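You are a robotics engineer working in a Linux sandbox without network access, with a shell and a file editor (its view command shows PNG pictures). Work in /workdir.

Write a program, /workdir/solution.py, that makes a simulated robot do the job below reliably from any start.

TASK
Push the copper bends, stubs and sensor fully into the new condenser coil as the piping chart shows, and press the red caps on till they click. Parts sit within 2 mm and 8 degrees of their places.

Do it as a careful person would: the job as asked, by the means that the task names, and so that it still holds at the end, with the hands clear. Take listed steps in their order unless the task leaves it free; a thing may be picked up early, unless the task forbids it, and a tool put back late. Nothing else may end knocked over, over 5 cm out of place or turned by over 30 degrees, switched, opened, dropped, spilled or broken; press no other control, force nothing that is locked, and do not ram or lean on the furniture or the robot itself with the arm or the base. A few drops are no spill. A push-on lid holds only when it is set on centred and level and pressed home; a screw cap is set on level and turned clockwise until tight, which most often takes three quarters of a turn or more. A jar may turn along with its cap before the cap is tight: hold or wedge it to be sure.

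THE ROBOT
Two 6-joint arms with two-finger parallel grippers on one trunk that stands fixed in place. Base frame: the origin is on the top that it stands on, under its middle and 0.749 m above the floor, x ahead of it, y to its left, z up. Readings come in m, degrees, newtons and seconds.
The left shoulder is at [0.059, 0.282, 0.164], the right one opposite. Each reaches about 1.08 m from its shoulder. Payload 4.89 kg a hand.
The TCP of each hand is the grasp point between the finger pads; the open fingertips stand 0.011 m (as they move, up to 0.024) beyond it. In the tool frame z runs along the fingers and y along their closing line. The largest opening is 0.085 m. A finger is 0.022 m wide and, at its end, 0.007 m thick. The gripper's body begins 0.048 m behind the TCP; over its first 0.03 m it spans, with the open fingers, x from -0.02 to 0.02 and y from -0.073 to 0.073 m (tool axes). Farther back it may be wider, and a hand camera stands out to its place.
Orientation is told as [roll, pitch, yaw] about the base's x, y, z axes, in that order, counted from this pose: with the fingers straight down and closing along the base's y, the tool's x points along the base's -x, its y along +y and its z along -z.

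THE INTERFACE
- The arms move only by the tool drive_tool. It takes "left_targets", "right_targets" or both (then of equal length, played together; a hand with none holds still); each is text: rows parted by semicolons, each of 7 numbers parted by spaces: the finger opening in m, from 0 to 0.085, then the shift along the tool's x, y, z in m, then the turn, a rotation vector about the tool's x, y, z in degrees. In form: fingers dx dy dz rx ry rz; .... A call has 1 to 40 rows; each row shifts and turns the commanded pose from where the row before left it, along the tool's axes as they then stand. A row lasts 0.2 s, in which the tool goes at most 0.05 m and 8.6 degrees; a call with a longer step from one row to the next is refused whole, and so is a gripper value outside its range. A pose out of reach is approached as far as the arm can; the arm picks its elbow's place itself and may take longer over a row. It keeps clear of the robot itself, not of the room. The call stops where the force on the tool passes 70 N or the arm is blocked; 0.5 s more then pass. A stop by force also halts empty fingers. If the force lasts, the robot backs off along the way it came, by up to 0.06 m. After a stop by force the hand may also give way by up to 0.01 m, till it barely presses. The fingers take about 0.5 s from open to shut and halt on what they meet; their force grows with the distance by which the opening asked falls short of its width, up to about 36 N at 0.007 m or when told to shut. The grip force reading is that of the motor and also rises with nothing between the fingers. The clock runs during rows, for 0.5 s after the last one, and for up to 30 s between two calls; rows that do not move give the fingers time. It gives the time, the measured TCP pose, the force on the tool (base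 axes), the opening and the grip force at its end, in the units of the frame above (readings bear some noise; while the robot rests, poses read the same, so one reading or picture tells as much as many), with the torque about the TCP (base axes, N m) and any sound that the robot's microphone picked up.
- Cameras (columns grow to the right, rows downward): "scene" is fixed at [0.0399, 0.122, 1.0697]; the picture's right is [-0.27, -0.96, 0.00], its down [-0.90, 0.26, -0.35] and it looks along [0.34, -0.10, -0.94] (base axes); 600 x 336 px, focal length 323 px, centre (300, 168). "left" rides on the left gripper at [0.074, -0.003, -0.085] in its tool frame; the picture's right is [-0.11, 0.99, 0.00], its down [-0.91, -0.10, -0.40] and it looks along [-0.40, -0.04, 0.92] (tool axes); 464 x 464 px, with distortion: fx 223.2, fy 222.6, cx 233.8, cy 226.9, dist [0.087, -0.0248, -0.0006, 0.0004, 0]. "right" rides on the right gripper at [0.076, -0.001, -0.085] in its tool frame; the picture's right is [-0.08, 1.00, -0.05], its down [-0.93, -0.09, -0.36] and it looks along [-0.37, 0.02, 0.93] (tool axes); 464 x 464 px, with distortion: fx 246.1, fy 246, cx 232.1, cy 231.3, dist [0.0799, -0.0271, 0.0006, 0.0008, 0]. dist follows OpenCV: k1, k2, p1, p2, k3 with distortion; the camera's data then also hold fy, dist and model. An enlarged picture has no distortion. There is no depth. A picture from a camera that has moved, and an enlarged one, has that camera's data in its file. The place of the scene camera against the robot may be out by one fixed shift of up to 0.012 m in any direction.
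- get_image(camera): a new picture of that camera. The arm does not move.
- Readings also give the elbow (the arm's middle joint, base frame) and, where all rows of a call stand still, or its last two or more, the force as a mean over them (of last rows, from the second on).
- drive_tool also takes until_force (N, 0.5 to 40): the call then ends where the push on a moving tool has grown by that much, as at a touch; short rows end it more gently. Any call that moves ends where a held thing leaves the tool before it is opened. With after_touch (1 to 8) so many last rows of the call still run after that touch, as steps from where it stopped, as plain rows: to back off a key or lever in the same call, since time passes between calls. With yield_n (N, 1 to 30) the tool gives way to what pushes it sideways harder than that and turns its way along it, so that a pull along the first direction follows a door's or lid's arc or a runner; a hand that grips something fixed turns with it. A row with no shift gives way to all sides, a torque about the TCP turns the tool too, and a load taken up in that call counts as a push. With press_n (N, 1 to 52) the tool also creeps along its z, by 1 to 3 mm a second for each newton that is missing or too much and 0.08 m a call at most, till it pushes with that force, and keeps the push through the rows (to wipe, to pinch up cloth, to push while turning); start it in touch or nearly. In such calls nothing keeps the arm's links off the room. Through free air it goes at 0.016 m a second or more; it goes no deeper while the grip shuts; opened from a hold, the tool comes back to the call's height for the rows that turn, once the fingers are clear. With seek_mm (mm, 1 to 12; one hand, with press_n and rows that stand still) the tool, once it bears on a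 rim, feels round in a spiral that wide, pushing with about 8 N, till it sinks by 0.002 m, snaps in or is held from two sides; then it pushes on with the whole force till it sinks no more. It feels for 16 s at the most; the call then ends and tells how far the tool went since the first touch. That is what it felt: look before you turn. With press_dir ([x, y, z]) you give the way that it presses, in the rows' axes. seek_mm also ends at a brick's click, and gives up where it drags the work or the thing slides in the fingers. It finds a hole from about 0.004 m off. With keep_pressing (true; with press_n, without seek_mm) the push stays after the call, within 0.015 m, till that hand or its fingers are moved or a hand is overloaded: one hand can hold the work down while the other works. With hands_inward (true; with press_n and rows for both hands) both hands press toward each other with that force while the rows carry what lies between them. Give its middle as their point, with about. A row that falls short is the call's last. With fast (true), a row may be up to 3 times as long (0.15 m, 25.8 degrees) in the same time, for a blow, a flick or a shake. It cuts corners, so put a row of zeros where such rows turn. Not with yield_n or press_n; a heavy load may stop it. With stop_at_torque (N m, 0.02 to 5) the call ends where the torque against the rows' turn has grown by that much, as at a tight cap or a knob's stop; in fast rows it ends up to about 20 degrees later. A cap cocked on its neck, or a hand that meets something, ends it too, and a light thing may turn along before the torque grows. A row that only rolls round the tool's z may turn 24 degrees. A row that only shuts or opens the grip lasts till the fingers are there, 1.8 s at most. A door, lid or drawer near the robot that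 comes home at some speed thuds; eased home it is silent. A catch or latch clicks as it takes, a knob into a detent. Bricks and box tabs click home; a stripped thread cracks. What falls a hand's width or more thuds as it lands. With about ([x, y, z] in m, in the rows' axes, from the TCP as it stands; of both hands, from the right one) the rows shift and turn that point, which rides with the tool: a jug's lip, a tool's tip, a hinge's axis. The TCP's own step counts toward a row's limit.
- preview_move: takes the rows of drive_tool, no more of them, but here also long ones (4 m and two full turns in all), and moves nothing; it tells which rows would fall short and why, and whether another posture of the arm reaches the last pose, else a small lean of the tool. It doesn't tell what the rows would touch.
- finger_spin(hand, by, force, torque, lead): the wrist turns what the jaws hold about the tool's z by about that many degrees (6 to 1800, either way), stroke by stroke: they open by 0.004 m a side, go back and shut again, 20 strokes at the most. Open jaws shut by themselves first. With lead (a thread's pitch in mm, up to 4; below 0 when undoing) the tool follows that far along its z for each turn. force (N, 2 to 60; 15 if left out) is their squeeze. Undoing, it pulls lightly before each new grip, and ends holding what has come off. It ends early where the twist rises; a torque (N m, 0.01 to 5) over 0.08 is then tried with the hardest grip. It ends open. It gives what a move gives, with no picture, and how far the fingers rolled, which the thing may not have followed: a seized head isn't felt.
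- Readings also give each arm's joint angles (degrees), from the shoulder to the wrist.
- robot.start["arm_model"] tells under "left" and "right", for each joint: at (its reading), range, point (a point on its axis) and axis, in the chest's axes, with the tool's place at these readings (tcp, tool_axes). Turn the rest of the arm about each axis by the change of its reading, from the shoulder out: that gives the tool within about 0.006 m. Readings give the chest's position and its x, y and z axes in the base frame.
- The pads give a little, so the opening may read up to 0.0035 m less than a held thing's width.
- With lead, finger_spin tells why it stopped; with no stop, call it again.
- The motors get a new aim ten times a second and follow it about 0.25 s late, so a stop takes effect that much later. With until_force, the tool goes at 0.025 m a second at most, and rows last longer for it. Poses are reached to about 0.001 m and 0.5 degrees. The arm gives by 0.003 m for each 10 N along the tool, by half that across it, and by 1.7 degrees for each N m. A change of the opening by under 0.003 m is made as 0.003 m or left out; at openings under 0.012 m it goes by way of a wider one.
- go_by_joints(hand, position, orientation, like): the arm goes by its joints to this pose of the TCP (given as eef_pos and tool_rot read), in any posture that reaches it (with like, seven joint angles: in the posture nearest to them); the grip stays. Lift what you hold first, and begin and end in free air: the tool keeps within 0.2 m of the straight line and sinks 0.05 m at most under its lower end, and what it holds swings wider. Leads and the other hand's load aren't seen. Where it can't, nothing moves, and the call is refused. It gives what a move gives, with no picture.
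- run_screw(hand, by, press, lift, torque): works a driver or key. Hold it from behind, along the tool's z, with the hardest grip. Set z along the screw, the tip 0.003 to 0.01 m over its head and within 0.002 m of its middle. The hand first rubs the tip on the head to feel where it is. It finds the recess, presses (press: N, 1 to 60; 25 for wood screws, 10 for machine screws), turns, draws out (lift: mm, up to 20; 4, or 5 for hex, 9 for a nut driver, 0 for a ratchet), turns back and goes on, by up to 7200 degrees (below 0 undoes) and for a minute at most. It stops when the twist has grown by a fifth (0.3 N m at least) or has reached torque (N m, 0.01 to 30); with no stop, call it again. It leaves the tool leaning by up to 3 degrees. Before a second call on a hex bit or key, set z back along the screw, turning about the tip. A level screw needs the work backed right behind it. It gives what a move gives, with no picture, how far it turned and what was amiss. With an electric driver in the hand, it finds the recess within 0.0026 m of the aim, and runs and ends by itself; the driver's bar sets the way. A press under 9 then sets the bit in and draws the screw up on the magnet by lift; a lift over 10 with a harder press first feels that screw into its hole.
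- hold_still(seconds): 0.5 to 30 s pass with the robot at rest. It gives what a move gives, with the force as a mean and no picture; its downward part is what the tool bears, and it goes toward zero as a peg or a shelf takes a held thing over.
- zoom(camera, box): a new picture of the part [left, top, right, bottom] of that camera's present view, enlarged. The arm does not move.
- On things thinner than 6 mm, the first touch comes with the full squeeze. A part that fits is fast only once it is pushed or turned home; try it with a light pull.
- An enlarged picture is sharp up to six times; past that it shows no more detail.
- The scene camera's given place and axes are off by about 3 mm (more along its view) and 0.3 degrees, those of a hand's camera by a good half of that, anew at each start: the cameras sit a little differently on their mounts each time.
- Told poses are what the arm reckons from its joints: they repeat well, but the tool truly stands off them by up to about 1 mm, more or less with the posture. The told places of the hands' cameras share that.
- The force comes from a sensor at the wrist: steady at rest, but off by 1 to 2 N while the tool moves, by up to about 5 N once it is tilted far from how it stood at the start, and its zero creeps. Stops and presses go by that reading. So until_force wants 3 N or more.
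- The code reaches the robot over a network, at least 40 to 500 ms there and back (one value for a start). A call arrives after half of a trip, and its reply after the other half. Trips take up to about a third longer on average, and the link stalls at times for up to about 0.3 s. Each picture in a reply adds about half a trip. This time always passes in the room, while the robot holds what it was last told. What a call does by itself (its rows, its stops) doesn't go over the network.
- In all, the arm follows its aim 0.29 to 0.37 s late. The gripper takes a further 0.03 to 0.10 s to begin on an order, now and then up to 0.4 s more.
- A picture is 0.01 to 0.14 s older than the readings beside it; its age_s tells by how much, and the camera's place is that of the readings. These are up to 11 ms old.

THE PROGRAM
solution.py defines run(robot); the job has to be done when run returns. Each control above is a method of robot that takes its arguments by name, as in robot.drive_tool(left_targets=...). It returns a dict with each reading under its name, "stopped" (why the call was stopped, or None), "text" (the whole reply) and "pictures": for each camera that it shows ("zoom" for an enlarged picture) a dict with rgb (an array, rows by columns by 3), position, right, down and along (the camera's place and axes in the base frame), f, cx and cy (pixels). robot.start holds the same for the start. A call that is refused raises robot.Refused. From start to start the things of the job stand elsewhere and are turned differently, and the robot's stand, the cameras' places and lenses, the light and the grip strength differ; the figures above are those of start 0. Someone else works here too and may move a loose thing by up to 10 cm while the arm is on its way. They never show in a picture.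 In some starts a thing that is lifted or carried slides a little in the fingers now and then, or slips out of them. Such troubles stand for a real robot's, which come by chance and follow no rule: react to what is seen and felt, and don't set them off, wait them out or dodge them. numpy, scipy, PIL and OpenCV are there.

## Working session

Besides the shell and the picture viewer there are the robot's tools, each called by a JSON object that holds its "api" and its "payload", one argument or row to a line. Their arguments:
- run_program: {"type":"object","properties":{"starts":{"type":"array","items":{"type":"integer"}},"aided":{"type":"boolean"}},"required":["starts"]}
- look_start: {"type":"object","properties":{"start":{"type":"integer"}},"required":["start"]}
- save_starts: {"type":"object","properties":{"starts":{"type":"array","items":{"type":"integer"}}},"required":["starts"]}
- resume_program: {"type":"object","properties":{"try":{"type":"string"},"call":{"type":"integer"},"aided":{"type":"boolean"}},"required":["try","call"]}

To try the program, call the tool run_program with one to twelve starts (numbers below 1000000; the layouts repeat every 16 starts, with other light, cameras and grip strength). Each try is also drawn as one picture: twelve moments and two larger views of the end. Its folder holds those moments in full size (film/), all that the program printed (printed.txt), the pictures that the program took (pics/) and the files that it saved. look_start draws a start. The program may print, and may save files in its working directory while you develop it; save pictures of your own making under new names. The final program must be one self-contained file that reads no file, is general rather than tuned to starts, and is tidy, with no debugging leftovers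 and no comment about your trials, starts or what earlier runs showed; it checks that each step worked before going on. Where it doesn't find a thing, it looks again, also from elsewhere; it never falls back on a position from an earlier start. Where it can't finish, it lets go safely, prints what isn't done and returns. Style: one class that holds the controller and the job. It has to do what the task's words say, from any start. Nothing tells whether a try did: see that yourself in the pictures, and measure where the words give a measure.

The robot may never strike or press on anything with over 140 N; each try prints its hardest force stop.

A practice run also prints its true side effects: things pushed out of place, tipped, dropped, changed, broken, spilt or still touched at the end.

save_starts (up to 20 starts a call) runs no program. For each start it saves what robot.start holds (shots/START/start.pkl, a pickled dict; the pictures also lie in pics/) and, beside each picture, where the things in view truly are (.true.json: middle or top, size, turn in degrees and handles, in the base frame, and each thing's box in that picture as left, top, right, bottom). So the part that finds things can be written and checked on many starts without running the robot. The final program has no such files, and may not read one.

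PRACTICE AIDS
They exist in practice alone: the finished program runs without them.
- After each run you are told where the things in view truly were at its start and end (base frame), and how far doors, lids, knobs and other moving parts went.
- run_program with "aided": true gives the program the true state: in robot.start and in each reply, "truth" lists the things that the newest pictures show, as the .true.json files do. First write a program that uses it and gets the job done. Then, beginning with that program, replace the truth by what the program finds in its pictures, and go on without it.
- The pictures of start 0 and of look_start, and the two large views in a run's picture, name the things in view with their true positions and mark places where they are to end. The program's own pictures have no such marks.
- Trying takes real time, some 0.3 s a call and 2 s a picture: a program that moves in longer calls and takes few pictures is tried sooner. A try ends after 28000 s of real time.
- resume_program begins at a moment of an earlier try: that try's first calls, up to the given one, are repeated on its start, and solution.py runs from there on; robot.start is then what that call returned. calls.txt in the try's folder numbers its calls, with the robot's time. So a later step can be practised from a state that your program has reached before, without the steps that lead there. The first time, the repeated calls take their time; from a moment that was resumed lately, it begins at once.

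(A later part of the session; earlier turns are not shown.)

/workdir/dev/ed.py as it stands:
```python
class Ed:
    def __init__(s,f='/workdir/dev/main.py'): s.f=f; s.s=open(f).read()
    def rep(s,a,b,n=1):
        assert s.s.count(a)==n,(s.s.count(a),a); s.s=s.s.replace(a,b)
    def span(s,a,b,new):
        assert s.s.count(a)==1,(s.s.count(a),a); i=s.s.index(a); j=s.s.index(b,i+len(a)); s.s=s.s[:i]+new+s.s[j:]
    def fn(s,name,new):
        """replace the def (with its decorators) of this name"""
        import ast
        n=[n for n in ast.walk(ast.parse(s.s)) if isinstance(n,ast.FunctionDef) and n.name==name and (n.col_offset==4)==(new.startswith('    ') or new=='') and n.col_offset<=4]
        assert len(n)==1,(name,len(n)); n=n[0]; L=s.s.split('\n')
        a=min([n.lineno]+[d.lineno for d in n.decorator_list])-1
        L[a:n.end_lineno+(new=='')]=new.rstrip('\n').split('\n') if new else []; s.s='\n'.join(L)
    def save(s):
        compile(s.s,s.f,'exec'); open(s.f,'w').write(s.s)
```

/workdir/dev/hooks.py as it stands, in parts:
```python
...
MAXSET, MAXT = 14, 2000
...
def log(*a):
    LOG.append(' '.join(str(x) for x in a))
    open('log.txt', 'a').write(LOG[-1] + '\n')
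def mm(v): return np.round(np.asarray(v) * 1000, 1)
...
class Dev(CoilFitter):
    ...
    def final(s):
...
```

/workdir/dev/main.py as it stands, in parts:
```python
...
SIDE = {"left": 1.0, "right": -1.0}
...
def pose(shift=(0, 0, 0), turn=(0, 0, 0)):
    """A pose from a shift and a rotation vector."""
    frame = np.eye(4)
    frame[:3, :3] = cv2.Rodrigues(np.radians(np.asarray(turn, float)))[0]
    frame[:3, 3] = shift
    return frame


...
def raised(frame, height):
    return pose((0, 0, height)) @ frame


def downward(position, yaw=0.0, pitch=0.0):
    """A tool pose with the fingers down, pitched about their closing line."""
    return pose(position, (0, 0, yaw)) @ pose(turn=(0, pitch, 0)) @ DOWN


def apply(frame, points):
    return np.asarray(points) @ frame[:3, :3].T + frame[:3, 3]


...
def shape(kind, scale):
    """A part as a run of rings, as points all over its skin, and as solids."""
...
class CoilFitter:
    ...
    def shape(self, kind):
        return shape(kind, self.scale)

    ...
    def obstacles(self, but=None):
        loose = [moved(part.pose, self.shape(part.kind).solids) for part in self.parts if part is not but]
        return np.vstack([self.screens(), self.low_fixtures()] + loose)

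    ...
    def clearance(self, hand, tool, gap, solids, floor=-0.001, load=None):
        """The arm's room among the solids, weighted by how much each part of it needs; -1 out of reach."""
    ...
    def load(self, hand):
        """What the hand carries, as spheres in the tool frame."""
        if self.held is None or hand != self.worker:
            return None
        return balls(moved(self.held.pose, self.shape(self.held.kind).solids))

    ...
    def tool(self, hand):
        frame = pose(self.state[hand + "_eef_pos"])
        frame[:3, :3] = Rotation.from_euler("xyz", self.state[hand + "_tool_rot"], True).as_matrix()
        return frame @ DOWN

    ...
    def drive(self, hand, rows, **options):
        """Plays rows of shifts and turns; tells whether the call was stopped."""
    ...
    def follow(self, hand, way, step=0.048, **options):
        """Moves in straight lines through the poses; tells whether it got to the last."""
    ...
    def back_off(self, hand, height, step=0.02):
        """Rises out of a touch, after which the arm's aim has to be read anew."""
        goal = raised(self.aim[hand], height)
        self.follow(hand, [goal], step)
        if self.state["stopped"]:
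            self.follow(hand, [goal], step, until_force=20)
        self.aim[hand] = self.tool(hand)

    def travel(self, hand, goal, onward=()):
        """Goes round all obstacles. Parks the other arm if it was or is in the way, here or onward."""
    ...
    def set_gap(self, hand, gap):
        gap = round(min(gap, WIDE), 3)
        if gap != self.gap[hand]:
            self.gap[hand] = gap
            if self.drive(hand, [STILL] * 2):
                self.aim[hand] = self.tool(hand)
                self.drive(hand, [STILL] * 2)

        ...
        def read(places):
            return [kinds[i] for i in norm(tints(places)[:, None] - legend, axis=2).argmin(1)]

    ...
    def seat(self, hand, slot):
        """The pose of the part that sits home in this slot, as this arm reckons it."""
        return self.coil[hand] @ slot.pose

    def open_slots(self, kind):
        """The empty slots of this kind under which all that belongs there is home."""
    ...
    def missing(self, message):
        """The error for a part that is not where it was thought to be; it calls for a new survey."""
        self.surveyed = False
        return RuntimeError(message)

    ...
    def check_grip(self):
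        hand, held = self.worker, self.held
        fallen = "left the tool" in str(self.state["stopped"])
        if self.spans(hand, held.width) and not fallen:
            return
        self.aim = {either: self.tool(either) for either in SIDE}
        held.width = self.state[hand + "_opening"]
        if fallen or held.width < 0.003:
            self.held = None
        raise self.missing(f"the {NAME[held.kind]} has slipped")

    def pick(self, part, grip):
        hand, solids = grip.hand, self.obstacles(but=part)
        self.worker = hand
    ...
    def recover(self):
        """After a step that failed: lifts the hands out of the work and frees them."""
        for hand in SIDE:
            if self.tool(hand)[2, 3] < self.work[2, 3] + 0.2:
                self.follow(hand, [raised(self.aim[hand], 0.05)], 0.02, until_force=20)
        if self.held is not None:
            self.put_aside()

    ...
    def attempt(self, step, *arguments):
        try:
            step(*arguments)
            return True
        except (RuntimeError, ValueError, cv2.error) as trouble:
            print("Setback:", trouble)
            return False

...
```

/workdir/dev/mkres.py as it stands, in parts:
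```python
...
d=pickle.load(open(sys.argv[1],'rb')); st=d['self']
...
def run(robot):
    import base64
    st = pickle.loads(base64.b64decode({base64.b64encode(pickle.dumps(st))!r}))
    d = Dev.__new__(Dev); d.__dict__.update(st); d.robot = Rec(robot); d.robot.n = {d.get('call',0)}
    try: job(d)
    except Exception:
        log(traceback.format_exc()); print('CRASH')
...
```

```bash
cd /workdir/dev && cat mkres.py resume_tail.py; grep -n "def touches" main.py; cmp main.py ../solution.py
```

```text
"""mkres.py state.pkl [script.py]: solution.py that goes on from a dumped state"""
import sys, pickle, base64
d=pickle.load(open(sys.argv[1],'rb')); st=d['self']
body=open(sys.argv[2]).read() if len(sys.argv)>2 else '''
def job(d):
    d.prepare = lambda: None
    d.run(); log('END', sum(s.home for s in d.slots)); d.final()
'''
src=open('/workdir/dev/main.py').read()+open('/workdir/dev/hooks.py').read()+body+f'''
def run(robot):
    import base64
    st = pickle.loads(base64.b64decode({base64.b64encode(pickle.dumps(st))!r}))
    d = Dev.__new__(Dev); d.__dict__.update(st); d.robot = Rec(robot); d.robot.n = {d.get('call',0)}
    try: job(d)
    except Exception:
        log(traceback.format_exc()); print('CRASH')
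'''
open('/workdir/solution.py','w').write(src); print('call',d.get('call'))

def run(robot):
    import base64, zlib
    d = Dev.__new__(Dev); d.__dict__.update(pickle.loads(zlib.decompress(base64.b64decode("eJzFWQlUFEcaHpgDUCIorKIi8kgUdFcihyheBYEEl1FIZGNQ1HEYeuiBuZjpEdEA4wFG7OgCrfFGDVEQPBYRBdTyiAafJ0s0grogaDwIVxSjxuBWT8+gIDAk7mzq8aarq/766//+s6rRcta5D2XpWiLlRrKFEhlFdzhSTExQ5EC5RqZMcBeIFCrMXaaREhKhSiVMoEhrgQoTKeRqQqUREVQmRXJ1lBRpIY9iSDIpPiuFCjCLpFZSMyk3vhmfw+ekUrgFyY0iEpQYvchcPIFa9QUzzybNJlMhISHBL1HT/fBZBBW5KkBbNKmq9pvWJpigmspvKckFe5PEcW5T/GBi9fD3pda3waN7hUPvo/HLa+5UITrwoXnNwxiLD4Dm0bOHrsuvgd8cFiRXDvcHJxsjzuaN9QfWgVekL182wYhR8yaZD7sKWD22ZkAhMUiuShKNExTOw61oXHjfjqjskJwLdrI+S3rSBO1Pcz7bl5MDFlWOeDrE9fnxEcNPWR31rQaz8c/X0OO2RYnvIDpwbPOM+KB3/aHjtZrV4vdq4YNjSwS7/plxfP/8jIIAN3+4fhReRMsJt1m+u9u+d3JqSHa0UEmbEGcHgUOn1s51az2NO7R3NSSHUDE2xtk9gbkjagtse9kEHPsPnc6a7Qc8bVxYoVgYmJRwp8+VkEDgtKW4ZfQ//OBduwOJSEgQ4zEuofYBgKcc+m21SfQHH6nFZJg4DJaUN9r9Wg1A0OKR02h+m7Kdvk9dcm9qb8DgDj1JeP7Ixb0vEEexecCL2UQEzF57bLVXdgComyazv/mzK3xvovMiTlIEGOHTJ7IB0aWsAfU5uQp4vjh8UEWxLxi7PCC9QhYALRy3bDuZpwCnZklbmxBdRu6NxHEHcdg7dXMIhRzTqdOB5CxWKGRUahdOwkYvtsjdvV+5O27flbNbs1haELB6KUgcsI7RAYfkqUVCqVCFAqY3PAI42t1lU5AUM2lJHEhuPK6QYt1K5avf09pqBchITGf2nIr7B3Cczb5tZ8PGPXpigAmWA5rJhQHkawxqtp1/jUFQTww81i0FV8u1OiavMbh53cBAQ2ckuZrxW5JLJxA1RdqESWRKKRYilGFqpVBE55RRM3X5i62KjnxzvxlX6D8+a6XOg1i6wOaJ0GqVsMfIbk27FM776SCwvr2wMWtqA5i1+T/VJ5MrQYvfkqcvfrwCmtJ2puXfbQKNaQIz59AD0Nl9zeeut3Lg+awDFzwGXYDDPSdFzSAy4f4r5oKCnErQv/SXW2NCG2B+0nTxMJfyXmYgsQL5QRdymqfopLQV0+1JrJ8X3R7F+unhYXJChfWwbNNG1B7E+umez6TMMk6URN1VtuMyi9yW2O8Lur24ELj89kRTs2UpFFhcGvxJVQQUen46dnRuWHvw6IKEDmQZYxhc2bNRcA1t/fiejDHa7VzJwrJCUMpb6YzzGkBo/NZzE+OqwOPDgRcyi8pB/EiX8+mXm8D2n8vtA9NK4Jl/zU++u2I7mCy6tiN6JgX+LXBLfEkUgORbXgf5TlXA++rgANnwBnghbQu3r2vvjIEnGTFDPyWjTyulTp94ihH958oZs1Uw+sfJ7lVfeuRLXvPAI2BZ7XcbStdvh9+V0AOzDCrXdlS9huTKFBo5YTzjl/1l+cbWls2w76OyH5XIOeXCxxd3ZVVCW3tw9uahQjB0/4askl+bwHjrs33qUjLg9caSLy5GbobOZPBDjncczLmePJ6blw4yrq9YPjanEiqavtqXEdoAnFPqPznidKhX+bTnjB8isYoVpGbBZZPnV95wbYBXS9k25TOq4OONH/01qa0QnOHGrDuOwvB78YBNObf3wnLtvkXx7HxwYkNe+kA7NTyxcEwQ914BrMo+0P9rxyrIfjzn3m6nBqCtnJIQntM7CTWklVIoF0glMolep8HJKPXiDroHSlMihUTK1IOeoAzig0fp6AygXhbl4rM2p93pikdZ2jvcrzCMQwOdYf5U1fT7J4cVdyNqM9AG28EyYVDvlN2jO6SPmxP5Mdp5b0lV3NO6VxLiRN79r2oqDOPQQGeYj4rY94NT3+4lZL1/Wiz39uxteY1XqGIp/ALJFeFCVVcZyYxvm8oUxgnGiqt2TmTW/rwD9UCrpL493bwDvtS1arigZTsVeDgbNFXPKgx+9gpLo+69Ggh08xTMmx5+f3FRPUhxrIM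vSmoBVcF2LJ9bBp1/o/w87U6Awffgpxl74gAOiS3m2efA0fzLMSsPnWrnx+RxupxjVBBotsku3bskEw1IFYSamod8Rp8lSU6sRB5FkTw5JorFUIcrFUZiUnS6FqsUcsJ5PEVylAp1V1n9lQHbFd6pfXApZeamDas7GeAVncAt/2/aW8ndGvCHhcUDswYX9a5o8cQSqRQhWEVycIUMo1ahYmAoBbdJS5FCik42aB6vIy0ZbB4eFH7XFLjUmtJB+Q0n/ie48J9W4Q0dsbBF6NyN1+Etf470C3RWg39QerwZGYAXKRTFOnu+nfpB5w07AehGwLdVP/4cr4thm6H09KcI/5bar23Xvo+JtK8PahNpH6UwXEFn5zqynz6Kx+jgGIvlfH1Cfc4k4je2149DA51h/GREkdO0+2dMBCdmGO1IdaQNg8VzDPP0MgLGYq6918hd6ZM7675jaDfDjnQslsqkkWEAozeMN2MYbxMZZtLG+qHKhwdN5WccQiiVvuZm4xg0xizTpkehr99vJFFDXW/rhNa0aDpZxofBMs4Ilj0dNF7TTUGoAXs6WYbJAFn/HywTGCzjTYvFRKW8ExZfBouvaSPGVFh8O6Qyj7EMmAmmDRgTG8ZWD8ZTX2SMHVnessqYGI0NA0JvGaPHXyNVRv/ebZUx1fGXp8bkaoVKd5AncMw5HqMT9R86y/y9MmKp9fpvuj0KG5Ow1XW02VZtwe9CgpFcJbpf0rcwdFPBpFFUCIIklURh+m+O86ggw0oh7vD6m4bk0ZdUDGFnkxZqjWohlqCm+GakJdPX3X54IqlEFIuGWaSFTKLGhUrdVlxCJUHzqMdTCeVRChlF2jP/cmFe3QVKtAzdFklbgSAak2MqIaFQCUToh8qkYtKRB5H2AkGkhHhzlrTrxEkU7eONtvw4IAg9M6kUirlrvtNhdTsBOtMRQkL3aTtmG9onzbZOuG7X4fnhVmM+XD/b+9COISRbIhdRaba56kWBR72Whi8b8svEG1Vf+mvIPrhQLdBI5ISXJ43Yku5i0UhDfJaGHNJBrE6bDxUIlAmLBBo5g1sQhmFRYVicBpPrvu7GfE0jtu40Guyy8yE7hHEwFp/Vhc8xn981Rj+/21rU+7X5TPQJ3coqCNm9eFMZ7SN8zij0m0pF0hojzWIpvoXG/b9Xh8jo"))))
    d.robot = Rec(robot); d.state = d.robot.hold_still(seconds=0.5)
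    d.aim = {h: d.tool(h) for h in SIDE}; d.gap = {h: round(min(d.state[h + "_opening"], WIDE), 3) for h in SIDE}
    for s in d.slots: s.filled = s.home = s.kind == "short" and s.label != "front 4-back 4"
    try: d.do_stage(("short",))
    except KeyError: pass
    print(sum(s.home for s in d.slots)); raise KeyError
1575:    def touches(self, skin, solids):
main.py ../solution.py differ: byte 5364, line 94
```

```bash
cd /workdir/dev && cat > j1.py <<'EOF'

MAXT = 4000
def job(d):
    d.prepare = d.recover
    d.run(); log('END', sum(s.home for s in d.slots)); d.final()
EOF
python3 mkres.py ../runs/050_start122/045_setback.pkl j1.py
```

```text
call 559
```

{"api": "resume_program", "payload": {
  "try": "050_start122",
  "call": 559,
  "aided": true
}}

```text
start 122: the program ran to its end; ended at 1085 s after 25 calls; force stops 0; side effects: none; picture: runs/051_start122/film.png
truly, at the start (base frame, m): short return bend middle [0.451, 0.28, 0.014], turned 93.0 degrees; short return bend middle [0.508, 0.159, 0.014], turned -53.0 degrees; short return bend middle [0.35, 0.272, 0.014], turned -65.0 degrees; short return bend middle [0.422, -0.036, 0.014], turned -13.0 degrees; short return bend middle [0.228, -0.192, 0.014], turned -154.0 degrees; short return bend middle [0.455, -0.209, 0.014], turned -118.0 degrees; short return bend middle [0.385, -0.295, 0.001], turned 84.0 degrees; tall crossover bend middle [0.394, 0.162, 0.03], turned -94.0 degrees; necked liquid stub middle [0.414, 0.256, 0.017], turned -122.0 degrees; collared gas stub middle [0.465, 0.03, 0.02], turned -80.0 degrees; tall crossover bend middle [0.348, -0.453, 0.03], turned -94.0 degrees; necked liquid stub middle [0.427, -0.28, 0.017], turned 42.0 degrees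; blue coil sensor middle [0.225, -0.042, 0.016], turned 146.0 degrees; red dust cap middle [0.221, -0.271, 0.004], turned 121.0 degrees; red dust cap middle [0.443, -0.14, 0.004], turned -54.0 degrees; piping chart middle [0.582, -0.109, 0.128], turned -93.0 degrees
truly, at the end (base frame, m): short return bend middle [0.332, -0.069, 0.099], turned 146.0 degrees; short return bend middle [0.323, -0.014, 0.099], turned 86.0 degrees; short return bend middle [0.339, 0.024, 0.099], turned -34.0 degrees; short return bend middle [0.314, -0.313, 0.099], turned 146.0 degrees; short return bend middle [0.324, -0.176, 0.099], turned -154.0 degrees; short return bend middle [0.33, -0.276, 0.099], turned -94.0 degrees; short return bend middle [0.329, -0.115, 0.099], turned 26.0 degrees; short return bend middle [0.321, -0.222, 0.099], turned -34.0 degrees; tall crossover bend middle [0.332, -0.068, 0.107], turned -124.0 degrees; necked liquid stub middle [0.34, -0.139, 0.103], turned -158.0 degrees; collared gas stub middle [0.349, -0.016, 0.106], turned -82.0 degrees; tall crossover bend middle [0.321, -0.222, 0.107], turned -124.0 degrees; necked liquid stub middle [0.313, -0.152, 0.103], turned -9.0 degrees; collared gas stub middle [0.304, -0.274, 0.106], turned 17.0 degrees; red dust cap middle [0.221, -0.271, 0.004], turned 121.0 degrees; red dust cap middle [0.443, -0.14, 0.004], turned -54.0 degrees
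CRASH
```

```bash
cd /workdir && cp dev/main_v15.py solution.py; d=$(ls -d runs/*_start122 | tail -1); echo $d; grep -v -e "^    S" -e FINAL $d/log.txt | sed 's/  */ /g' | cut -c1-170 | head -70
```

```text
runs/051_start122
Traceback (most recent call last):
 File "solution.py", line 2021, in run
 try: job(d)
 ~~~^^^
 File "solution.py", line 2015, in job
 d.run(); log('END', sum(s.home for s in d.slots)); d.final()
 ~~~~~^^
 File "solution.py", line 1866, in run
 self.do_stage(kinds)
 ~~~~~~~~~~~~~^^^^^^^
 File "solution.py", line 1853, in do_stage
 self.attempt(self.survey)
 ~~~~~~~~~~~~^^^^^^^^^^^^^
 File "solution.py", line 1987, in attempt
 try: step(*a); return True
 ~~~~^^^^
 File "solution.py", line 1317, in survey
 self.parts, self.surveyed = self.find_parts(views), True
 ~~~~~~~~~~~~~~~^^^^^^^
 File "solution.py", line 1931, in find_parts
 s.dump('survey', views=slim(views)); t = time.process_time()
 ~~~~~~^^^^^^^^^^^^^^^^^^^^^^^^^^^^^
 File "solution.py", line 1913, in dump
 pickle.dump(kw, open('%03d_%s.pkl' % (s.k, tag), 'wb'))
 ~~~~~~~~~~~^^^^^^^^^^^^^^^^^^^^^^^^^^^^^^^^^^^^^^^^^^^^
_pickle.PicklingError: Can't pickle <class '<run_path>.Dev'>: import of module '<run_path>' failed
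```

```bash
cd /workdir/dev && cat > j1.py <<'EOF'

MAXT = 4000
def job(d):
    Dev.prepare = Dev.recover
    d.run(); log('END', sum(s.home for s in d.slots)); d.final()
EOF
python3 mkres.py ../runs/050_start122/045_setback.pkl j1.py
```

```text
call 559
```

{"api": "resume_program", "payload": {
  "try": "050_start122",
  "call": 559,
  "aided": true
}}

```text
start 122: the program ran to its end; ended at 1662 s after 262 calls; force stops 0; side effects: none; picture: runs/052_start122/film.png
truly, at the start (base frame, m): short return bend middle [0.451, 0.28, 0.014], turned 93.0 degrees; short return bend middle [0.508, 0.159, 0.014], turned -53.0 degrees; short return bend middle [0.35, 0.272, 0.014], turned -65.0 degrees; short return bend middle [0.422, -0.036, 0.014], turned -13.0 degrees; short return bend middle [0.228, -0.192, 0.014], turned -154.0 degrees; short return bend middle [0.455, -0.209, 0.014], turned -118.0 degrees; short return bend middle [0.385, -0.295, 0.001], turned 84.0 degrees; tall crossover bend middle [0.394, 0.162, 0.03], turned -94.0 degrees; necked liquid stub middle [0.414, 0.256, 0.017], turned -122.0 degrees; collared gas stub middle [0.465, 0.03, 0.02], turned -80.0 degrees; tall crossover bend middle [0.348, -0.453, 0.03], turned -94.0 degrees; necked liquid stub middle [0.427, -0.28, 0.017], turned 42.0 degrees; blue coil sensor middle [0.225, -0.042, 0.016], turned 146.0 degrees; red dust cap middle [0.221, -0.271, 0.004], turned 121.0 degrees; red dust cap middle [0.443, -0.14, 0.004], turned -54.0 degrees; piping chart middle [0.582, -0.109, 0.128], turned -93.0 degrees
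truly, at the end (base frame, m): short return bend middle [0.332, -0.069, 0.099], turned 146.0 degrees; short return bend middle [0.323, -0.014, 0.099], turned 86.0 degrees; short return bend middle [0.339, 0.024, 0.099], turned -34.0 degrees; short return bend middle [0.314, -0.313, 0.099], turned 146.0 degrees; short return bend middle [0.324, -0.176, 0.099], turned -154.0 degrees; short return bend middle [0.33, -0.276, 0.099], turned -94.0 degrees; short return bend middle [0.329, -0.115, 0.099], turned 26.0 degrees; short return bend middle [0.321, -0.222, 0.099], turned -34.0 degrees; tall crossover bend middle [0.332, -0.068, 0.107], turned -124.0 degrees; necked liquid stub middle [0.34, -0.139, 0.103], turned -158.0 degrees; collared gas stub middle [0.349, -0.016, 0.106], turned -82.0 degrees; tall crossover bend middle [0.321, -0.222, 0.107], turned -124.0 degrees; necked liquid stub middle [0.313, -0.152, 0.103], turned -9.0 degrees; collared gas stub middle [0.304, -0.274, 0.106], turned 17.0 degrees; blue coil sensor middle [0.285, -0.142, 0.102], turned 144.0 degrees; red dust cap middle [0.221, -0.271, 0.004], turned 121.0 degrees
CRASH
```

```bash
cd /workdir && cp dev/main_v15.py solution.py; d=$(ls -d runs/*_start122 | tail -1); echo $d; grep -v -e "^    S" -e FINAL $d/log.txt | sed 's/  */ /g' | cut -c1-170 | head -70
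```

```text
runs/052_start122
survey 46 call 585 cpu 7.1
HANDLE sensor [ 303.3 -222.6 31.6] call 585 t 1087.2 cpu 8
 fit 47 2 q 0.00 sensor at [ 295.6 -220.3 13.9] tilt 28.5
 fit 48 3 q 0.00 sensor at [ 311.2 -230.8 15.7] tilt 1.5
SETBACK the sensor is gone on a closer look call 591 t 1117.2 ['handle', 'handle', 'examine']
survey 50 call 616 cpu 5.0
HANDLE sensor [377.7 450.6 0.7] call 616 t 1155.1 cpu 34
 fit 51 2 q 0.41 sensor at [375.6 452.4 1.1] tilt 89.2
 fit 52 3 q 0.46 sensor at [370.9 461.5 3.2] tilt 80.7
SETBACK what looked like a sensor is none on a closer look call 622 t 1176.1 ['handle', 'handle', 'examine']
survey 54 call 647 cpu 5.0
HANDLE sensor [377.7 450.6 0.7] call 647 t 1215.5 cpu 51
 fit 55 2 q 0.40 sensor at [376.2 452. -0.1] tilt 87.9
 fit 56 3 q 0.40 sensor at [376.2 452.3 0.4] tilt 87.0
SETBACK what looked like a sensor is none on a closer look call 653 t 1233.5 ['handle', 'handle', 'examine']
survey 58 call 678 cpu 6.3
HANDLE cap [ 221.1 -271.9 3.5] call 678 t 1272.3 cpu 69
 fit 59 2 q 0.91 cap at [ 221.3 -271.8 3. ] tilt 0.6 ERR [ 0.3 -0.8 -1. ] truetilt 0
HANDLE cap [ 443.7 -140.1 3.5] call 682 t 1287.3 cpu 70
 fit 60 2 q 0.92 cap at [ 443.5 -139.7 4.2] tilt 0.4 ERR [0.5 0.3 0.2] truetilt 0
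HANDLE necked [ 219.6 -131.6 16.9] call 686 t 1293.2 cpu 71
 fit 61 2 q 0.28 collared at [ 227.9 -135.3 21.3] tilt 90.3
 fit 62 3 q 0.18 collared at [ 215.5 -135.6 20.6] tilt 78.7
SETBACK what looked like a necked stub is none on a closer look call 692 t 1308.4 ['handle', 'handle', 'examine']
HANDLE sensor [ 305.5 -230.3 23.6] call 693 t 1318.2 cpu 83
 fit 64 2 q 0.39 sensor at [ 321. -197.6 0.5] tilt 90.6
 fit 65 3 q 0.49 sensor at [ 320.6 -196.3 6.9] tilt 102.2
SETBACK what looked like a sensor is none on a closer look call 700 t 1341.8 ['handle', 'handle', 'examine']
HANDLE cap [289.5 355.6 4. ] call 701 t 1352.7 cpu 105
 fit 67 2 q 0.40 cap at [289.2 355.5 6.2] tilt 99.3
 fit 68 3 q 0.36 cap at [289.4 355.7 6.7] tilt 104.7
SETBACK what looked like a cap is none on a closer look call 707 t 1370.8 ['handle', 'handle', 'examine']
HANDLE necked [317.4 447.6 1. ] call 708 t 1380.3 cpu 116
 fit 70 2 q 0.31 necked at [320.9 457.8 -0.1] tilt 89.9
 fit 71 3 q 0.28 necked at [317.1 442.4 4.4] tilt 103.4
SETBACK the necked stub is gone on a closer look call 714 t 1392.2 ['handle', 'handle', 'examine']
survey 73 call 739 cpu 4.7
HANDLE cap [ 443.7 -139.7 7.5] call 739 t 1429.6 cpu 134
 fit 74 2 q 0.89 cap at [ 443.7 -139.6 4.3] tilt 0.6 ERR [0.7 0.4 0.3] truetilt 0
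HANDLE cap [ 220.9 -271.9 3.5] call 743 t 1440.5 cpu 136
 fit 75 2 q 0.91 cap at [ 221.6 -271.8 2.8] tilt 0.5 ERR [ 0.6 -0.8 -1.2] truetilt 0
HANDLE necked [ 223.2 -132.1 16.9] call 747 t 1449.3 cpu 137
 fit 76 2 q 0.28 collared at [ 224.7 -136.7 22.8] tilt 74.3
 fit 77 3 q 0.29 short at [ 230.7 -138.3 12.1] tilt 83.2
SETBACK what looked like a necked stub is none on a closer look call 753 t 1472.2 ['handle', 'handle', 'examine']
HANDLE necked [282.6 372. 16.9] call 755 t 1485.1 cpu 150
 fit 79 2 q 0.50 necked at [286.9 361.4 1.7] tilt 91.4
 fit 80 3 q 0.35 cap at [287.5 359.5 7.3] tilt 109.6
SETBACK what looked like a necked stub is none on a closer look call 761 t 1499.0 ['handle', 'handle', 'examine']
HANDLE necked [315.8 402.1 1. ] call 763 t 1511.3 cpu 162
 fit 82 2 q 0.33 cap at [287.7 370.6 3.1] tilt 89.7
 fit 83 3 q 0.34 cap at [288. 370.1 1.9] tilt 86.4
SETBACK what looked like a necked stub is none on a closer look call 769 t 1525.0 ['handle', 'handle', 'examine']
HANDLE cap [289.8 353.3 4. ] call 770 t 1534.6 cpu 174
 fit 85 2 q 0.38 cap at [290.3 352. 6.9] tilt 56.5
 fit 86 3 q 0.37 cap at [291. 350.4 7.3] tilt 72.7
SETBACK what looked like a cap is none on a closer look call 776 t 1547.3 ['handle', 'handle', 'examine']
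HANDLE necked [319.8 447.2 17. ] call 777 t 1556.8 cpu 186
 fit 88 2 q 0.33 necked at [318.6 436.8 0.8] tilt 90.3
 fit 89 3 q 0.33 necked at [319. 449.5 4.3] tilt 103.2
SETBACK what looked like a necked stub is none on a closer look call 783 t 1571.8 ['handle', 'handle', 'examine']
HANDLE sensor [368.7 465.8 0.7] call 784 t 1581.7 cpu 198
 fit 91 2 q 0.41 sensor at [370.1 462.2 -0.4] tilt 89.0
 fit 92 3 q 0.41 sensor at [369.7 460.6 4.2] tilt 99.5
SETBACK what looked like a sensor is none on a closer look call 790 t 1599.2 ['handle', 'handle', 'examine']
survey 94 call 815 cpu 5.3
HANDLE sensor [377.7 450.6 0.7] call 815 t 1641.2 cpu 217
 fit 95 2 q 0.41 sensor at [374.5 454. 7.8] tilt 117.2
 fit 96 3 q 0.47 sensor at [369.9 459.8 2.5] tilt 78.5
SETBACK what looked like a sensor is none on a closer look call 821 t 1662.1 ['handle', 'handle', 'examine']
```

```bash
cd /workdir && grep -h "SETBACK.*has slipped" runs/0*/log.txt | sed -e "s/.*\[//" -e "s/'//g" -e "s/handle, handle, //" -e 's/<genexpr>, //' -e 's/, drive, check_grip\]//' | sort | uniq -c | sort -rn; sed -n 1251,1342p dev/main.py; sed -n 555,562p runs/050_start122/calls.txt; grep -B3 -A1 "call 559" runs/050_start122/log.txt | cut -c1-150
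```

```text
     16 measure_held, measure_held, travel, go, follow
     11 pick, pick, go, follow
      9 insert, insert, travel, go, follow
      8 measure_held, travel, go, follow
      5 put_aside, set_down, set_down, travel, go, follow
      2 put_aside, set_down, set_down, go, follow
      1 measure_held, travel, park, go, follow
    def find_parts(self, views):
        """The loose parts on which overlapping views of the bench agree, taken off them one by one."""
        space = apply(self.work, grid(np.arange(-0.33, 0.385, 0.003), np.arange(-0.62, 0.6, 0.003),
                                      (0.008, 0.018, 0.03, 0.042, 0.054)))
        pixels = [project(view, space) for view in views]
        count = np.maximum(sum(sample(view.seen, where) for view, where in zip(views, pixels)), 1.4)
        parts, searched = [], set()
        for least_width in (1, 1, 3, 1):
            votes = sum(sample(np.maximum(view.warm, view.blue) * view.seen, where)
                        for view, where in zip(views, pixels))
            share = cv2.blur(votes / count, (least_width, least_width)).max(2)
            solid = cv2.dilate((share > 0.6).astype(np.uint8), np.ones((3, 3)))
            _, _, stats, middles = cv2.connectedComponentsWithStats(solid)
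            spots = {(round(row), round(column), 1)
                     for column, row in middles[(stats[:, 4] > 12) & (stats[:, 2:4].max(1) < 60)]}
            for spot in sorted(spots - searched):
                part = self.sight(space[spot], views)
                if part and not any(self.coincide(part, other) for other in parts):
                    parts.append(part)
                    for view in views:
                        self.rub_out(part, view)
            searched |= spots
        return parts

    def sight(self, point, views):
        """The part that the nearest of these distant views show at or beside the point, or None."""
        views = [view for view in views if sample(view.seen, project(view, point[None]))[0] > 0.5]
        views = sorted(views, key=lambda view: norm(view.camera[:3, 3] - point))[:4]
        guesses, shifts = self.resting_guesses(point, 0.036)
        best, most = None, 0.25
        for kind, frame in self.match(guesses, shifts.reshape(2, -1, 3), views) if views else []:
            quality = self.agreement(kind, frame, views)
            part = loose_part(kind, frame, quality)
            merit = quality - 6 * norm((self.middle(part) - point)[:2])
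            if merit > most:
                best, most = part, merit
        return best

    def rub_out(self, part, view):
        rings = np.round(project(view, apply(part.pose, self.shape(part.kind).rings))).astype(np.int32)
        for image, i in itertools.product((view.warm, view.blue), range(len(rings) - 1)):
            hull = cv2.convexHull(rings[i:i + 2].reshape(-1, 2))
            cv2.polylines(cv2.fillConvexPoly(image, hull, 0), [hull], True, 0, 3)

    def middle(self, part):
        return apply(part.pose, self.shape(part.kind).middle)

    def coincide(self, part, other):
        return norm(self.middle(part) - self.middle(other)) < 0.014

    def outlying(self, part):
        """Whether the part is out among the test leads, whose plugs resemble caps and lying stubs."""
        return part.pose[1, 3] - self.work[1, 3] > 0.42

    def survey(self):
        """Looks over the whole bench, each time from somewhat different places."""
        shift = (0.0, -0.05, 0.04)[self.surveys % 3]
        self.surveys += 1
        views = []
        for hand in (self.worker, OTHER[self.worker]):
            for x, y in ((0.0, 0.09), (0.2, 0.09), (0.2, 0.28), (0.0, 0.28), (0.0, 0.46), (0.2, 0.46)):
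                spot = self.work @ pose((x + shift, (y + shift / 2) * SIDE[hand], 0))
                if self.visit(hand, raised(spot, 0.33)):
                    views.append(self.look_down(hand, spot[:3, 3]))
        if len(views) < 2:
            raise RuntimeError("the bench could not be looked over")
        self.parts, self.surveyed = self.find_parts(views), True

    def examine(self, hand, part):
        """Settles a part's kind and pose by close views from two or three sides."""
        views, point = [], self.middle(part)
        for _ in range(3):
            self.travel(hand, self.vantage(hand, point, views))
            views.append(self.look_down(hand, point, 0.06))
            if len(views) > 1:
                fit = self.fit_resting(point, views)
                upright = abs(fit.pose[2, 2]) if fit.kind == "cap" else fit.pose[2, 2]
                if fit.quality > 0.7 and upright > 0.95:
                    break
        if fit.quality < 0.3 and part.quality > 0.45:
            raise self.missing(f"the {NAME[part.kind]} is gone on a closer look")
        doubtful = self.outlying(fit) and (fit.kind == "cap" or upright < 0.9)
        if fit.quality < (0.6 if doubtful else 0.5):
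            part.quality = 0
            raise RuntimeError(f"what looked like a {NAME[part.kind]} is none on a closer look")
        part.kind, part.pose, part.quality, part.examined = fit.kind, fit.pose, fit.quality, True
        self.parts = [other for other in self.parts if other is part or not self.coincide(part, other)]

    def missing(self, message):
        """The error for a part that is not where it was thought to be; it calls for a new survey."""
        self.surveyed = False
        return RuntimeError(message)
555 1050.8 s drive_tool
556 1050.9 s zoom
557 1053.5 s drive_tool
558 1053.6 s zoom
559 1055.2 s drive_tool
560 1056.8 s drive_tool
561 1058.1 s drive_tool
562 1058.2 s get_image
  picked 11.2 t 1041.7
  held 44 q 0.86 foot moved [-0.1  0.4 -0.8] [-0.4 -0.8 -0. ] sensor at [ 443.6 -194.8  205.3] tilt 1.0 ERR [0.6 0.2 0.3] truetilt 0
  insert the well tooltilt 1 room 7.2 call 558
   STOP call 559 stopped in row 5 (right hand): the held thing left the tool; the commanded pose is now the measured one
   NOTE call 559 t 1055.2 ['heard: thud']
SETBACK the sensor has slipped call 559 t 1055.2 ['handle', 'handle', 'insert', 'insert', 'travel', 'go', 'follow', '<genexpr>', 'drive', 'check_grip'
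survey 46 call 584 cpu 7.9
```

```bash
cd /workdir/dev && grep -c "dropped into" main.py; python3 - <<'EOF'
from ed import Ed
e = Ed()
if 'dropped into' not in open('main.py').read():
    e.rep('''        if fallen or held.width < 0.003:
            self.held = None
''', '''        if fallen or held.width < 0.003:
            self.held = None
            # It may have dropped into a slot right below; pressing there will tell.
            for slot in self.open_slots(held.kind):
                slot.filled = norm((self.seat(hand, slot) - self.aim[hand] @ held.pose)[:2, 3]) < 0.01
''')
    e.save()
EOF
awk 'length>110' main.py; python3 mkres.py ../runs/050_start122/049_setback.pkl j1.py
```

```text
0
call 590
```

{"api": "resume_program", "payload": {
  "try": "050_start122",
  "call": 590,
  "aided": true
}}

```text
start 122: the program ran to its end; ended at 1751 s after 293 calls; force stops 0; side effects: none; picture: runs/053_start122/film.png
truly, at the start (base frame, m): short return bend middle [0.451, 0.28, 0.014], turned 93.0 degrees; short return bend middle [0.508, 0.159, 0.014], turned -53.0 degrees; short return bend middle [0.35, 0.272, 0.014], turned -65.0 degrees; short return bend middle [0.422, -0.036, 0.014], turned -13.0 degrees; short return bend middle [0.228, -0.192, 0.014], turned -154.0 degrees; short return bend middle [0.455, -0.209, 0.014], turned -118.0 degrees; short return bend middle [0.385, -0.295, 0.001], turned 84.0 degrees; tall crossover bend middle [0.394, 0.162, 0.03], turned -94.0 degrees; necked liquid stub middle [0.414, 0.256, 0.017], turned -122.0 degrees; collared gas stub middle [0.465, 0.03, 0.02], turned -80.0 degrees; tall crossover bend middle [0.348, -0.453, 0.03], turned -94.0 degrees; necked liquid stub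 middle [0.427, -0.28, 0.017], turned 42.0 degrees; blue coil sensor middle [0.225, -0.042, 0.016], turned 146.0 degrees; red dust cap middle [0.221, -0.271, 0.004], turned 121.0 degrees; red dust cap middle [0.443, -0.14, 0.004], turned -54.0 degrees; piping chart middle [0.582, -0.109, 0.128], turned -93.0 degrees
truly, at the end (base frame, m): short return bend middle [0.332, -0.069, 0.099], turned 146.0 degrees; short return bend middle [0.323, -0.014, 0.099], turned 86.0 degrees; short return bend middle [0.339, 0.024, 0.099], turned -34.0 degrees; short return bend middle [0.314, -0.313, 0.099], turned 146.0 degrees; short return bend middle [0.324, -0.176, 0.099], turned -154.0 degrees; short return bend middle [0.33, -0.276, 0.099], turned -94.0 degrees; short return bend middle [0.329, -0.115, 0.099], turned 26.0 degrees; short return bend middle [0.321, -0.222, 0.099], turned -34.0 degrees; tall crossover bend middle [0.332, -0.068, 0.107], turned -124.0 degrees; necked liquid stub middle [0.34, -0.139, 0.103], turned -158.0 degrees; collared gas stub middle [0.349, -0.016, 0.106], turned -82.0 degrees; tall crossover bend middle [0.321, -0.222, 0.107], turned -124.0 degrees; necked liquid stub middle [0.313, -0.152, 0.103], turned -9.0 degrees; collared gas stub middle [0.304, -0.274, 0.106], turned 17.0 degrees; blue coil sensor middle [0.285, -0.142, 0.102], turned 144.0 degrees; red dust cap middle [0.221, -0.271, 0.004], turned 121.0 degrees
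CRASH
```

```bash
cd /workdir && cp dev/main_v15.py solution.py; d=$(ls -d runs/*_start122 | tail -1); echo $d; grep -v -e "^    S" -e FINAL $d/log.txt | sed 's/  */ /g' | cut -c1-150 | head -45
```

```text
runs/053_start122
HANDLE sensor [366.8 -90.9 8.6] call 591 t 1116.7 cpu 0
SETBACK the right hand was held up call 594 t 1121.5 ['handle', 'handle', 'examine', 'travel', 'go']
HANDLE sensor [366.8 -90.9 8.6] call 595 t 1124.2 cpu 2
 fit 51 2 q 0.11 sensor at [ 351.1 -120.8 0.7] tilt 89.1
 fit 52 3 q 0.00 sensor at [359. -83.3 15.3] tilt 1.1
SETBACK the sensor is gone on a closer look call 602 t 1146.3 ['handle', 'handle', 'examine']
survey 54 call 627 cpu 4.5
HANDLE sensor [379.1 448.9 0.7] call 627 t 1184.0 cpu 21
 fit 55 2 q 0.40 sensor at [375.2 453.5 7.4] tilt 109.9
 fit 56 3 q 0.42 sensor at [375.5 451.9 1.8] tilt 96.5
SETBACK what looked like a sensor is none on a closer look call 633 t 1203.8 ['handle', 'handle', 'examine']
survey 58 call 658 cpu 5.1
HANDLE sensor [377.7 450.6 0.7] call 658 t 1246.0 cpu 39
 fit 59 2 q 0.40 sensor at [376.6 451.5 -0.4] tilt 88.4
 fit 60 3 q 0.41 sensor at [376.5 452.1 0.3] tilt 87.0
SETBACK what looked like a sensor is none on a closer look call 664 t 1263.3 ['handle', 'handle', 'examine']
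survey 62 call 689 cpu 7.9
HANDLE cap [ 221.1 -271.6 3.5] call 689 t 1306.5 cpu 61
 fit 63 2 q 0.91 cap at [ 221.5 -271.5 3.8] tilt 0.6 ERR [ 0.5 -0.5 -0.2] truetilt 0
HANDLE sensor [ 305.4 -229.8 23.6] call 693 t 1324.2 cpu 62
 fit 64 2 q 0.00 sensor at [ 304.6 -229.1 13.9] tilt 142.6
 fit 65 3 q 0.00 sensor at [ 313.8 -227.1 13.4] tilt 142.2
SETBACK the sensor is gone on a closer look call 699 t 1349.8 ['handle', 'handle', 'examine']
survey 67 call 724 cpu 5.4
HANDLE cap [ 220.9 -271.9 3.5] call 724 t 1387.8 cpu 90
 fit 68 2 q 0.91 cap at [ 221.4 -271.7 3.8] tilt 0.4 ERR [ 0.4 -0.7 -0.2] truetilt 0
HANDLE cap [ 443.7 -139.7 7.5] call 728 t 1403.3 cpu 92
 fit 69 2 q 0.92 cap at [ 443.4 -139.6 3.8] tilt 0.4 ERR [ 0.4 0.4 -0.2] truetilt 0
HANDLE necked [ 223.4 -131.4 16.9] call 732 t 1409.4 cpu 93
 fit 70 2 q 0.29 collared at [ 228.1 -135.3 20.8] tilt 90.3
 fit 71 3 q 0.16 necked at [ 229.7 -138.1 21.6] tilt 108.5
SETBACK what looked like a necked stub is none on a closer look call 738 t 1425.6 ['handle', 'handle', 'examine']
HANDLE necked [318.5 436.4 20.9] call 739 t 1436.0 cpu 107
 fit 73 2 q 0.29 collared at [320.8 438.1 2.6] tilt 90.8
 fit 74 3 q 0.30 necked at [318.9 428.7 0.4] tilt 87.6
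SETBACK the necked stub is gone on a closer look call 745 t 1451.1 ['handle', 'handle', 'examine']
survey 76 call 770 cpu 5.6
HANDLE cap [ 221.1 -270.4 7.5] call 770 t 1489.0 cpu 127
 fit 77 2 q 0.91 cap at [ 221.5 -271.8 3.7] tilt 0.3 ERR [ 0.5 -0.8 -0.3] truetilt 0
HANDLE cap [ 443.5 -139.8 7.5] call 774 t 1503.0 cpu 128
 fit 78 2 q 0.92 cap at [ 443.5 -139.3 4.4] tilt 0.8 ERR [0.5 0.7 0.4] truetilt 0
HANDLE necked [ 222.3 -129.1 16.9] call 778 t 1508.9 cpu 129
 fit 79 2 q 0.26 collared at [ 218. -131.8 24. ] tilt 69.6
SETBACK the left hand has no clear way call 782 t 1520.2 ['handle', 'handle', 'examine', 'travel']
HANDLE necked [282.1 372. 16.9] call 784 t 1532.7 cpu 137
```

```bash
cd /workdir/dev && cat > j2.py <<'EOF'

MAXT = 5000; MAXSET = 12
WALL = {'sensor': [1, -1, 1, 1], 'cap': [-1, 1]}; SLOTDROP = {'sensor': 1, 'cap': 1}
def raw_drop(s, hand):
    h = s.held; s.held = None; s.set_gap(hand, h.width + .008); s.drive(hand, np.zeros((3, 6))); return h
def wall_drop(s, hand, side):
    r = np.random.default_rng(int(s.state['t'] * 100)); k = s.held.kind; solids = s.obstacles(); load = s.load(hand); C = []
    mid = apply(s.held.pose, s.shape(k).middle)
    for _ in range(6000):
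        p = np.array([side * r.uniform(.036, .06), r.uniform(-.1, .1), r.uniform(.02, .11)])
        t = s.work @ pose(p, (0, 0, r.uniform(0, 360))) @ pose(turn=(r.uniform(0, 65), 0, 0)) @ downward((0, 0, 0), r.uniform(0, 360)) @ pose(-mid)
        ax = (inv(s.work) @ t @ s.held.pose)[:3, 2]
        if all(s.clearance(hand, raised(t, z), round(s.held.width + .008, 3), solids, .01, load) > .004 for z in (0, .025, .05)):
            C.append((abs(p[0]) + .3 * p[2] + .02 * abs(ax[0]), t))
    for _, t in sorted(C, key=lambda c: c[0])[:8]:
        try: s.travel(hand, raised(t, .05))
        except RuntimeError:
            if s.held is None: raise
            continue
        s.follow(hand, [t], until_force=8); break
    raw_drop(s, hand); s.nset -= 1
    raise s.missing('INJECTED drop of ' + k + ' at %s' % mm(apply(inv(s.work) @ s.tool(hand), mid)))
_mh, _fd = Dev.measure_held, Dev.feel_down
def mh(s, hand):
    if WALL.get(s.held.kind): wall_drop(s, hand, WALL[s.held.kind].pop())
    return _mh(s, hand)
def fd(s, hand, goal, force):
    if s.tgt is not None and SLOTDROP.get(s.held.kind):
        SLOTDROP[s.held.kind] -= 1; log('  SLOTDROP'); s.held = raw_drop(s, hand); h = s.held; s.held = None
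        s.back_off(hand, .04); s.held = h; s.set_gap(hand, 0)
    return _fd(s, hand, goal, force)
Dev.measure_held, Dev.feel_down = mh, fd
_cmp = Dev.cmp
Dev.cmp = lambda s, kind, T: _cmp(s, kind, T) + ' W%s ax%s' % (mm(apply(inv(s.work) @ T, s.shape(kind).middle)), np.round((inv(s.work) @ T)[:3, 2], 1))
def job(d):
    def prep(d):
        d.state = d.robot.hold_still(seconds=0.5); d.aim = {h: d.tool(h) for h in SIDE}
        log('opening', d.state['right_opening'])
        d.held = SimpleNamespace(kind='sensor', pose=np.array(HELD), width=.0113, measured=False)
        d.attempt(d.measure_held, 'right'); d.recover()
    Dev.prepare = prep
    d.run(); log('END', sum(s.home for s in d.slots)); d.final()
EOF
python3 -c "
import pickle
d=pickle.load(open('/workdir/runs/050_start122/044_held.pkl','rb'))
print('HELD =', d['result'].pose.tolist())" >> j2.py; python3 mkres.py ../runs/050_start122/045_setback.pkl j2.py
```

```text
call 559
```

{"api": "resume_program", "payload": {
  "try": "050_start122",
  "call": 559,
  "aided": true
}}

```text
start 122: the program ran to its end; ended at 1981 s after 469 calls; force stops 0; side effects: none; picture: runs/054_start122/film.png
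truly, at the start (base frame, m): short return bend middle [0.451, 0.28, 0.014], turned 93.0 degrees; short return bend middle [0.508, 0.159, 0.014], turned -53.0 degrees; short return bend middle [0.35, 0.272, 0.014], turned -65.0 degrees; short return bend middle [0.422, -0.036, 0.014], turned -13.0 degrees; short return bend middle [0.228, -0.192, 0.014], turned -154.0 degrees; short return bend middle [0.455, -0.209, 0.014], turned -118.0 degrees; short return bend middle [0.385, -0.295, 0.001], turned 84.0 degrees; tall crossover bend middle [0.394, 0.162, 0.03], turned -94.0 degrees; necked liquid stub middle [0.414, 0.256, 0.017], turned -122.0 degrees; collared gas stub middle [0.465, 0.03, 0.02], turned -80.0 degrees; tall crossover bend middle [0.348, -0.453, 0.03], turned -94.0 degrees; necked liquid stub middle [0.427, -0.28, 0.017], turned 42.0 degrees; blue coil sensor middle [0.225, -0.042, 0.016], turned 146.0 degrees; red dust cap middle [0.221, -0.271, 0.004], turned 121.0 degrees; red dust cap middle [0.443, -0.14, 0.004], turned -54.0 degrees; piping chart middle [0.582, -0.109, 0.128], turned -93.0 degrees
truly, at the end (base frame, m): short return bend middle [0.332, -0.069, 0.099], turned 146.0 degrees; short return bend middle [0.323, -0.014, 0.099], turned 86.0 degrees; short return bend middle [0.339, 0.024, 0.099], turned -34.0 degrees; short return bend middle [0.314, -0.313, 0.099], turned 146.0 degrees; short return bend middle [0.324, -0.176, 0.099], turned -154.0 degrees; short return bend middle [0.33, -0.276, 0.099], turned -94.0 degrees; short return bend middle [0.329, -0.115, 0.099], turned 26.0 degrees; short return bend middle [0.321, -0.222, 0.099], turned -34.0 degrees; tall crossover bend middle [0.332, -0.068, 0.107], turned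 -124.0 degrees; necked liquid stub middle [0.34, -0.139, 0.103], turned -158.0 degrees; collared gas stub middle [0.349, -0.016, 0.106], turned -82.0 degrees; tall crossover bend middle [0.321, -0.222, 0.107], turned -124.0 degrees; necked liquid stub middle [0.313, -0.152, 0.103], turned -9.0 degrees; collared gas stub middle [0.304, -0.274, 0.106], turned 17.0 degrees; blue coil sensor middle [0.285, -0.143, 0.088], turned 67.0 degrees; red dust cap middle [0.349, -0.016, 0.127], turned -160.0 degrees
All parts are pressed home.
```

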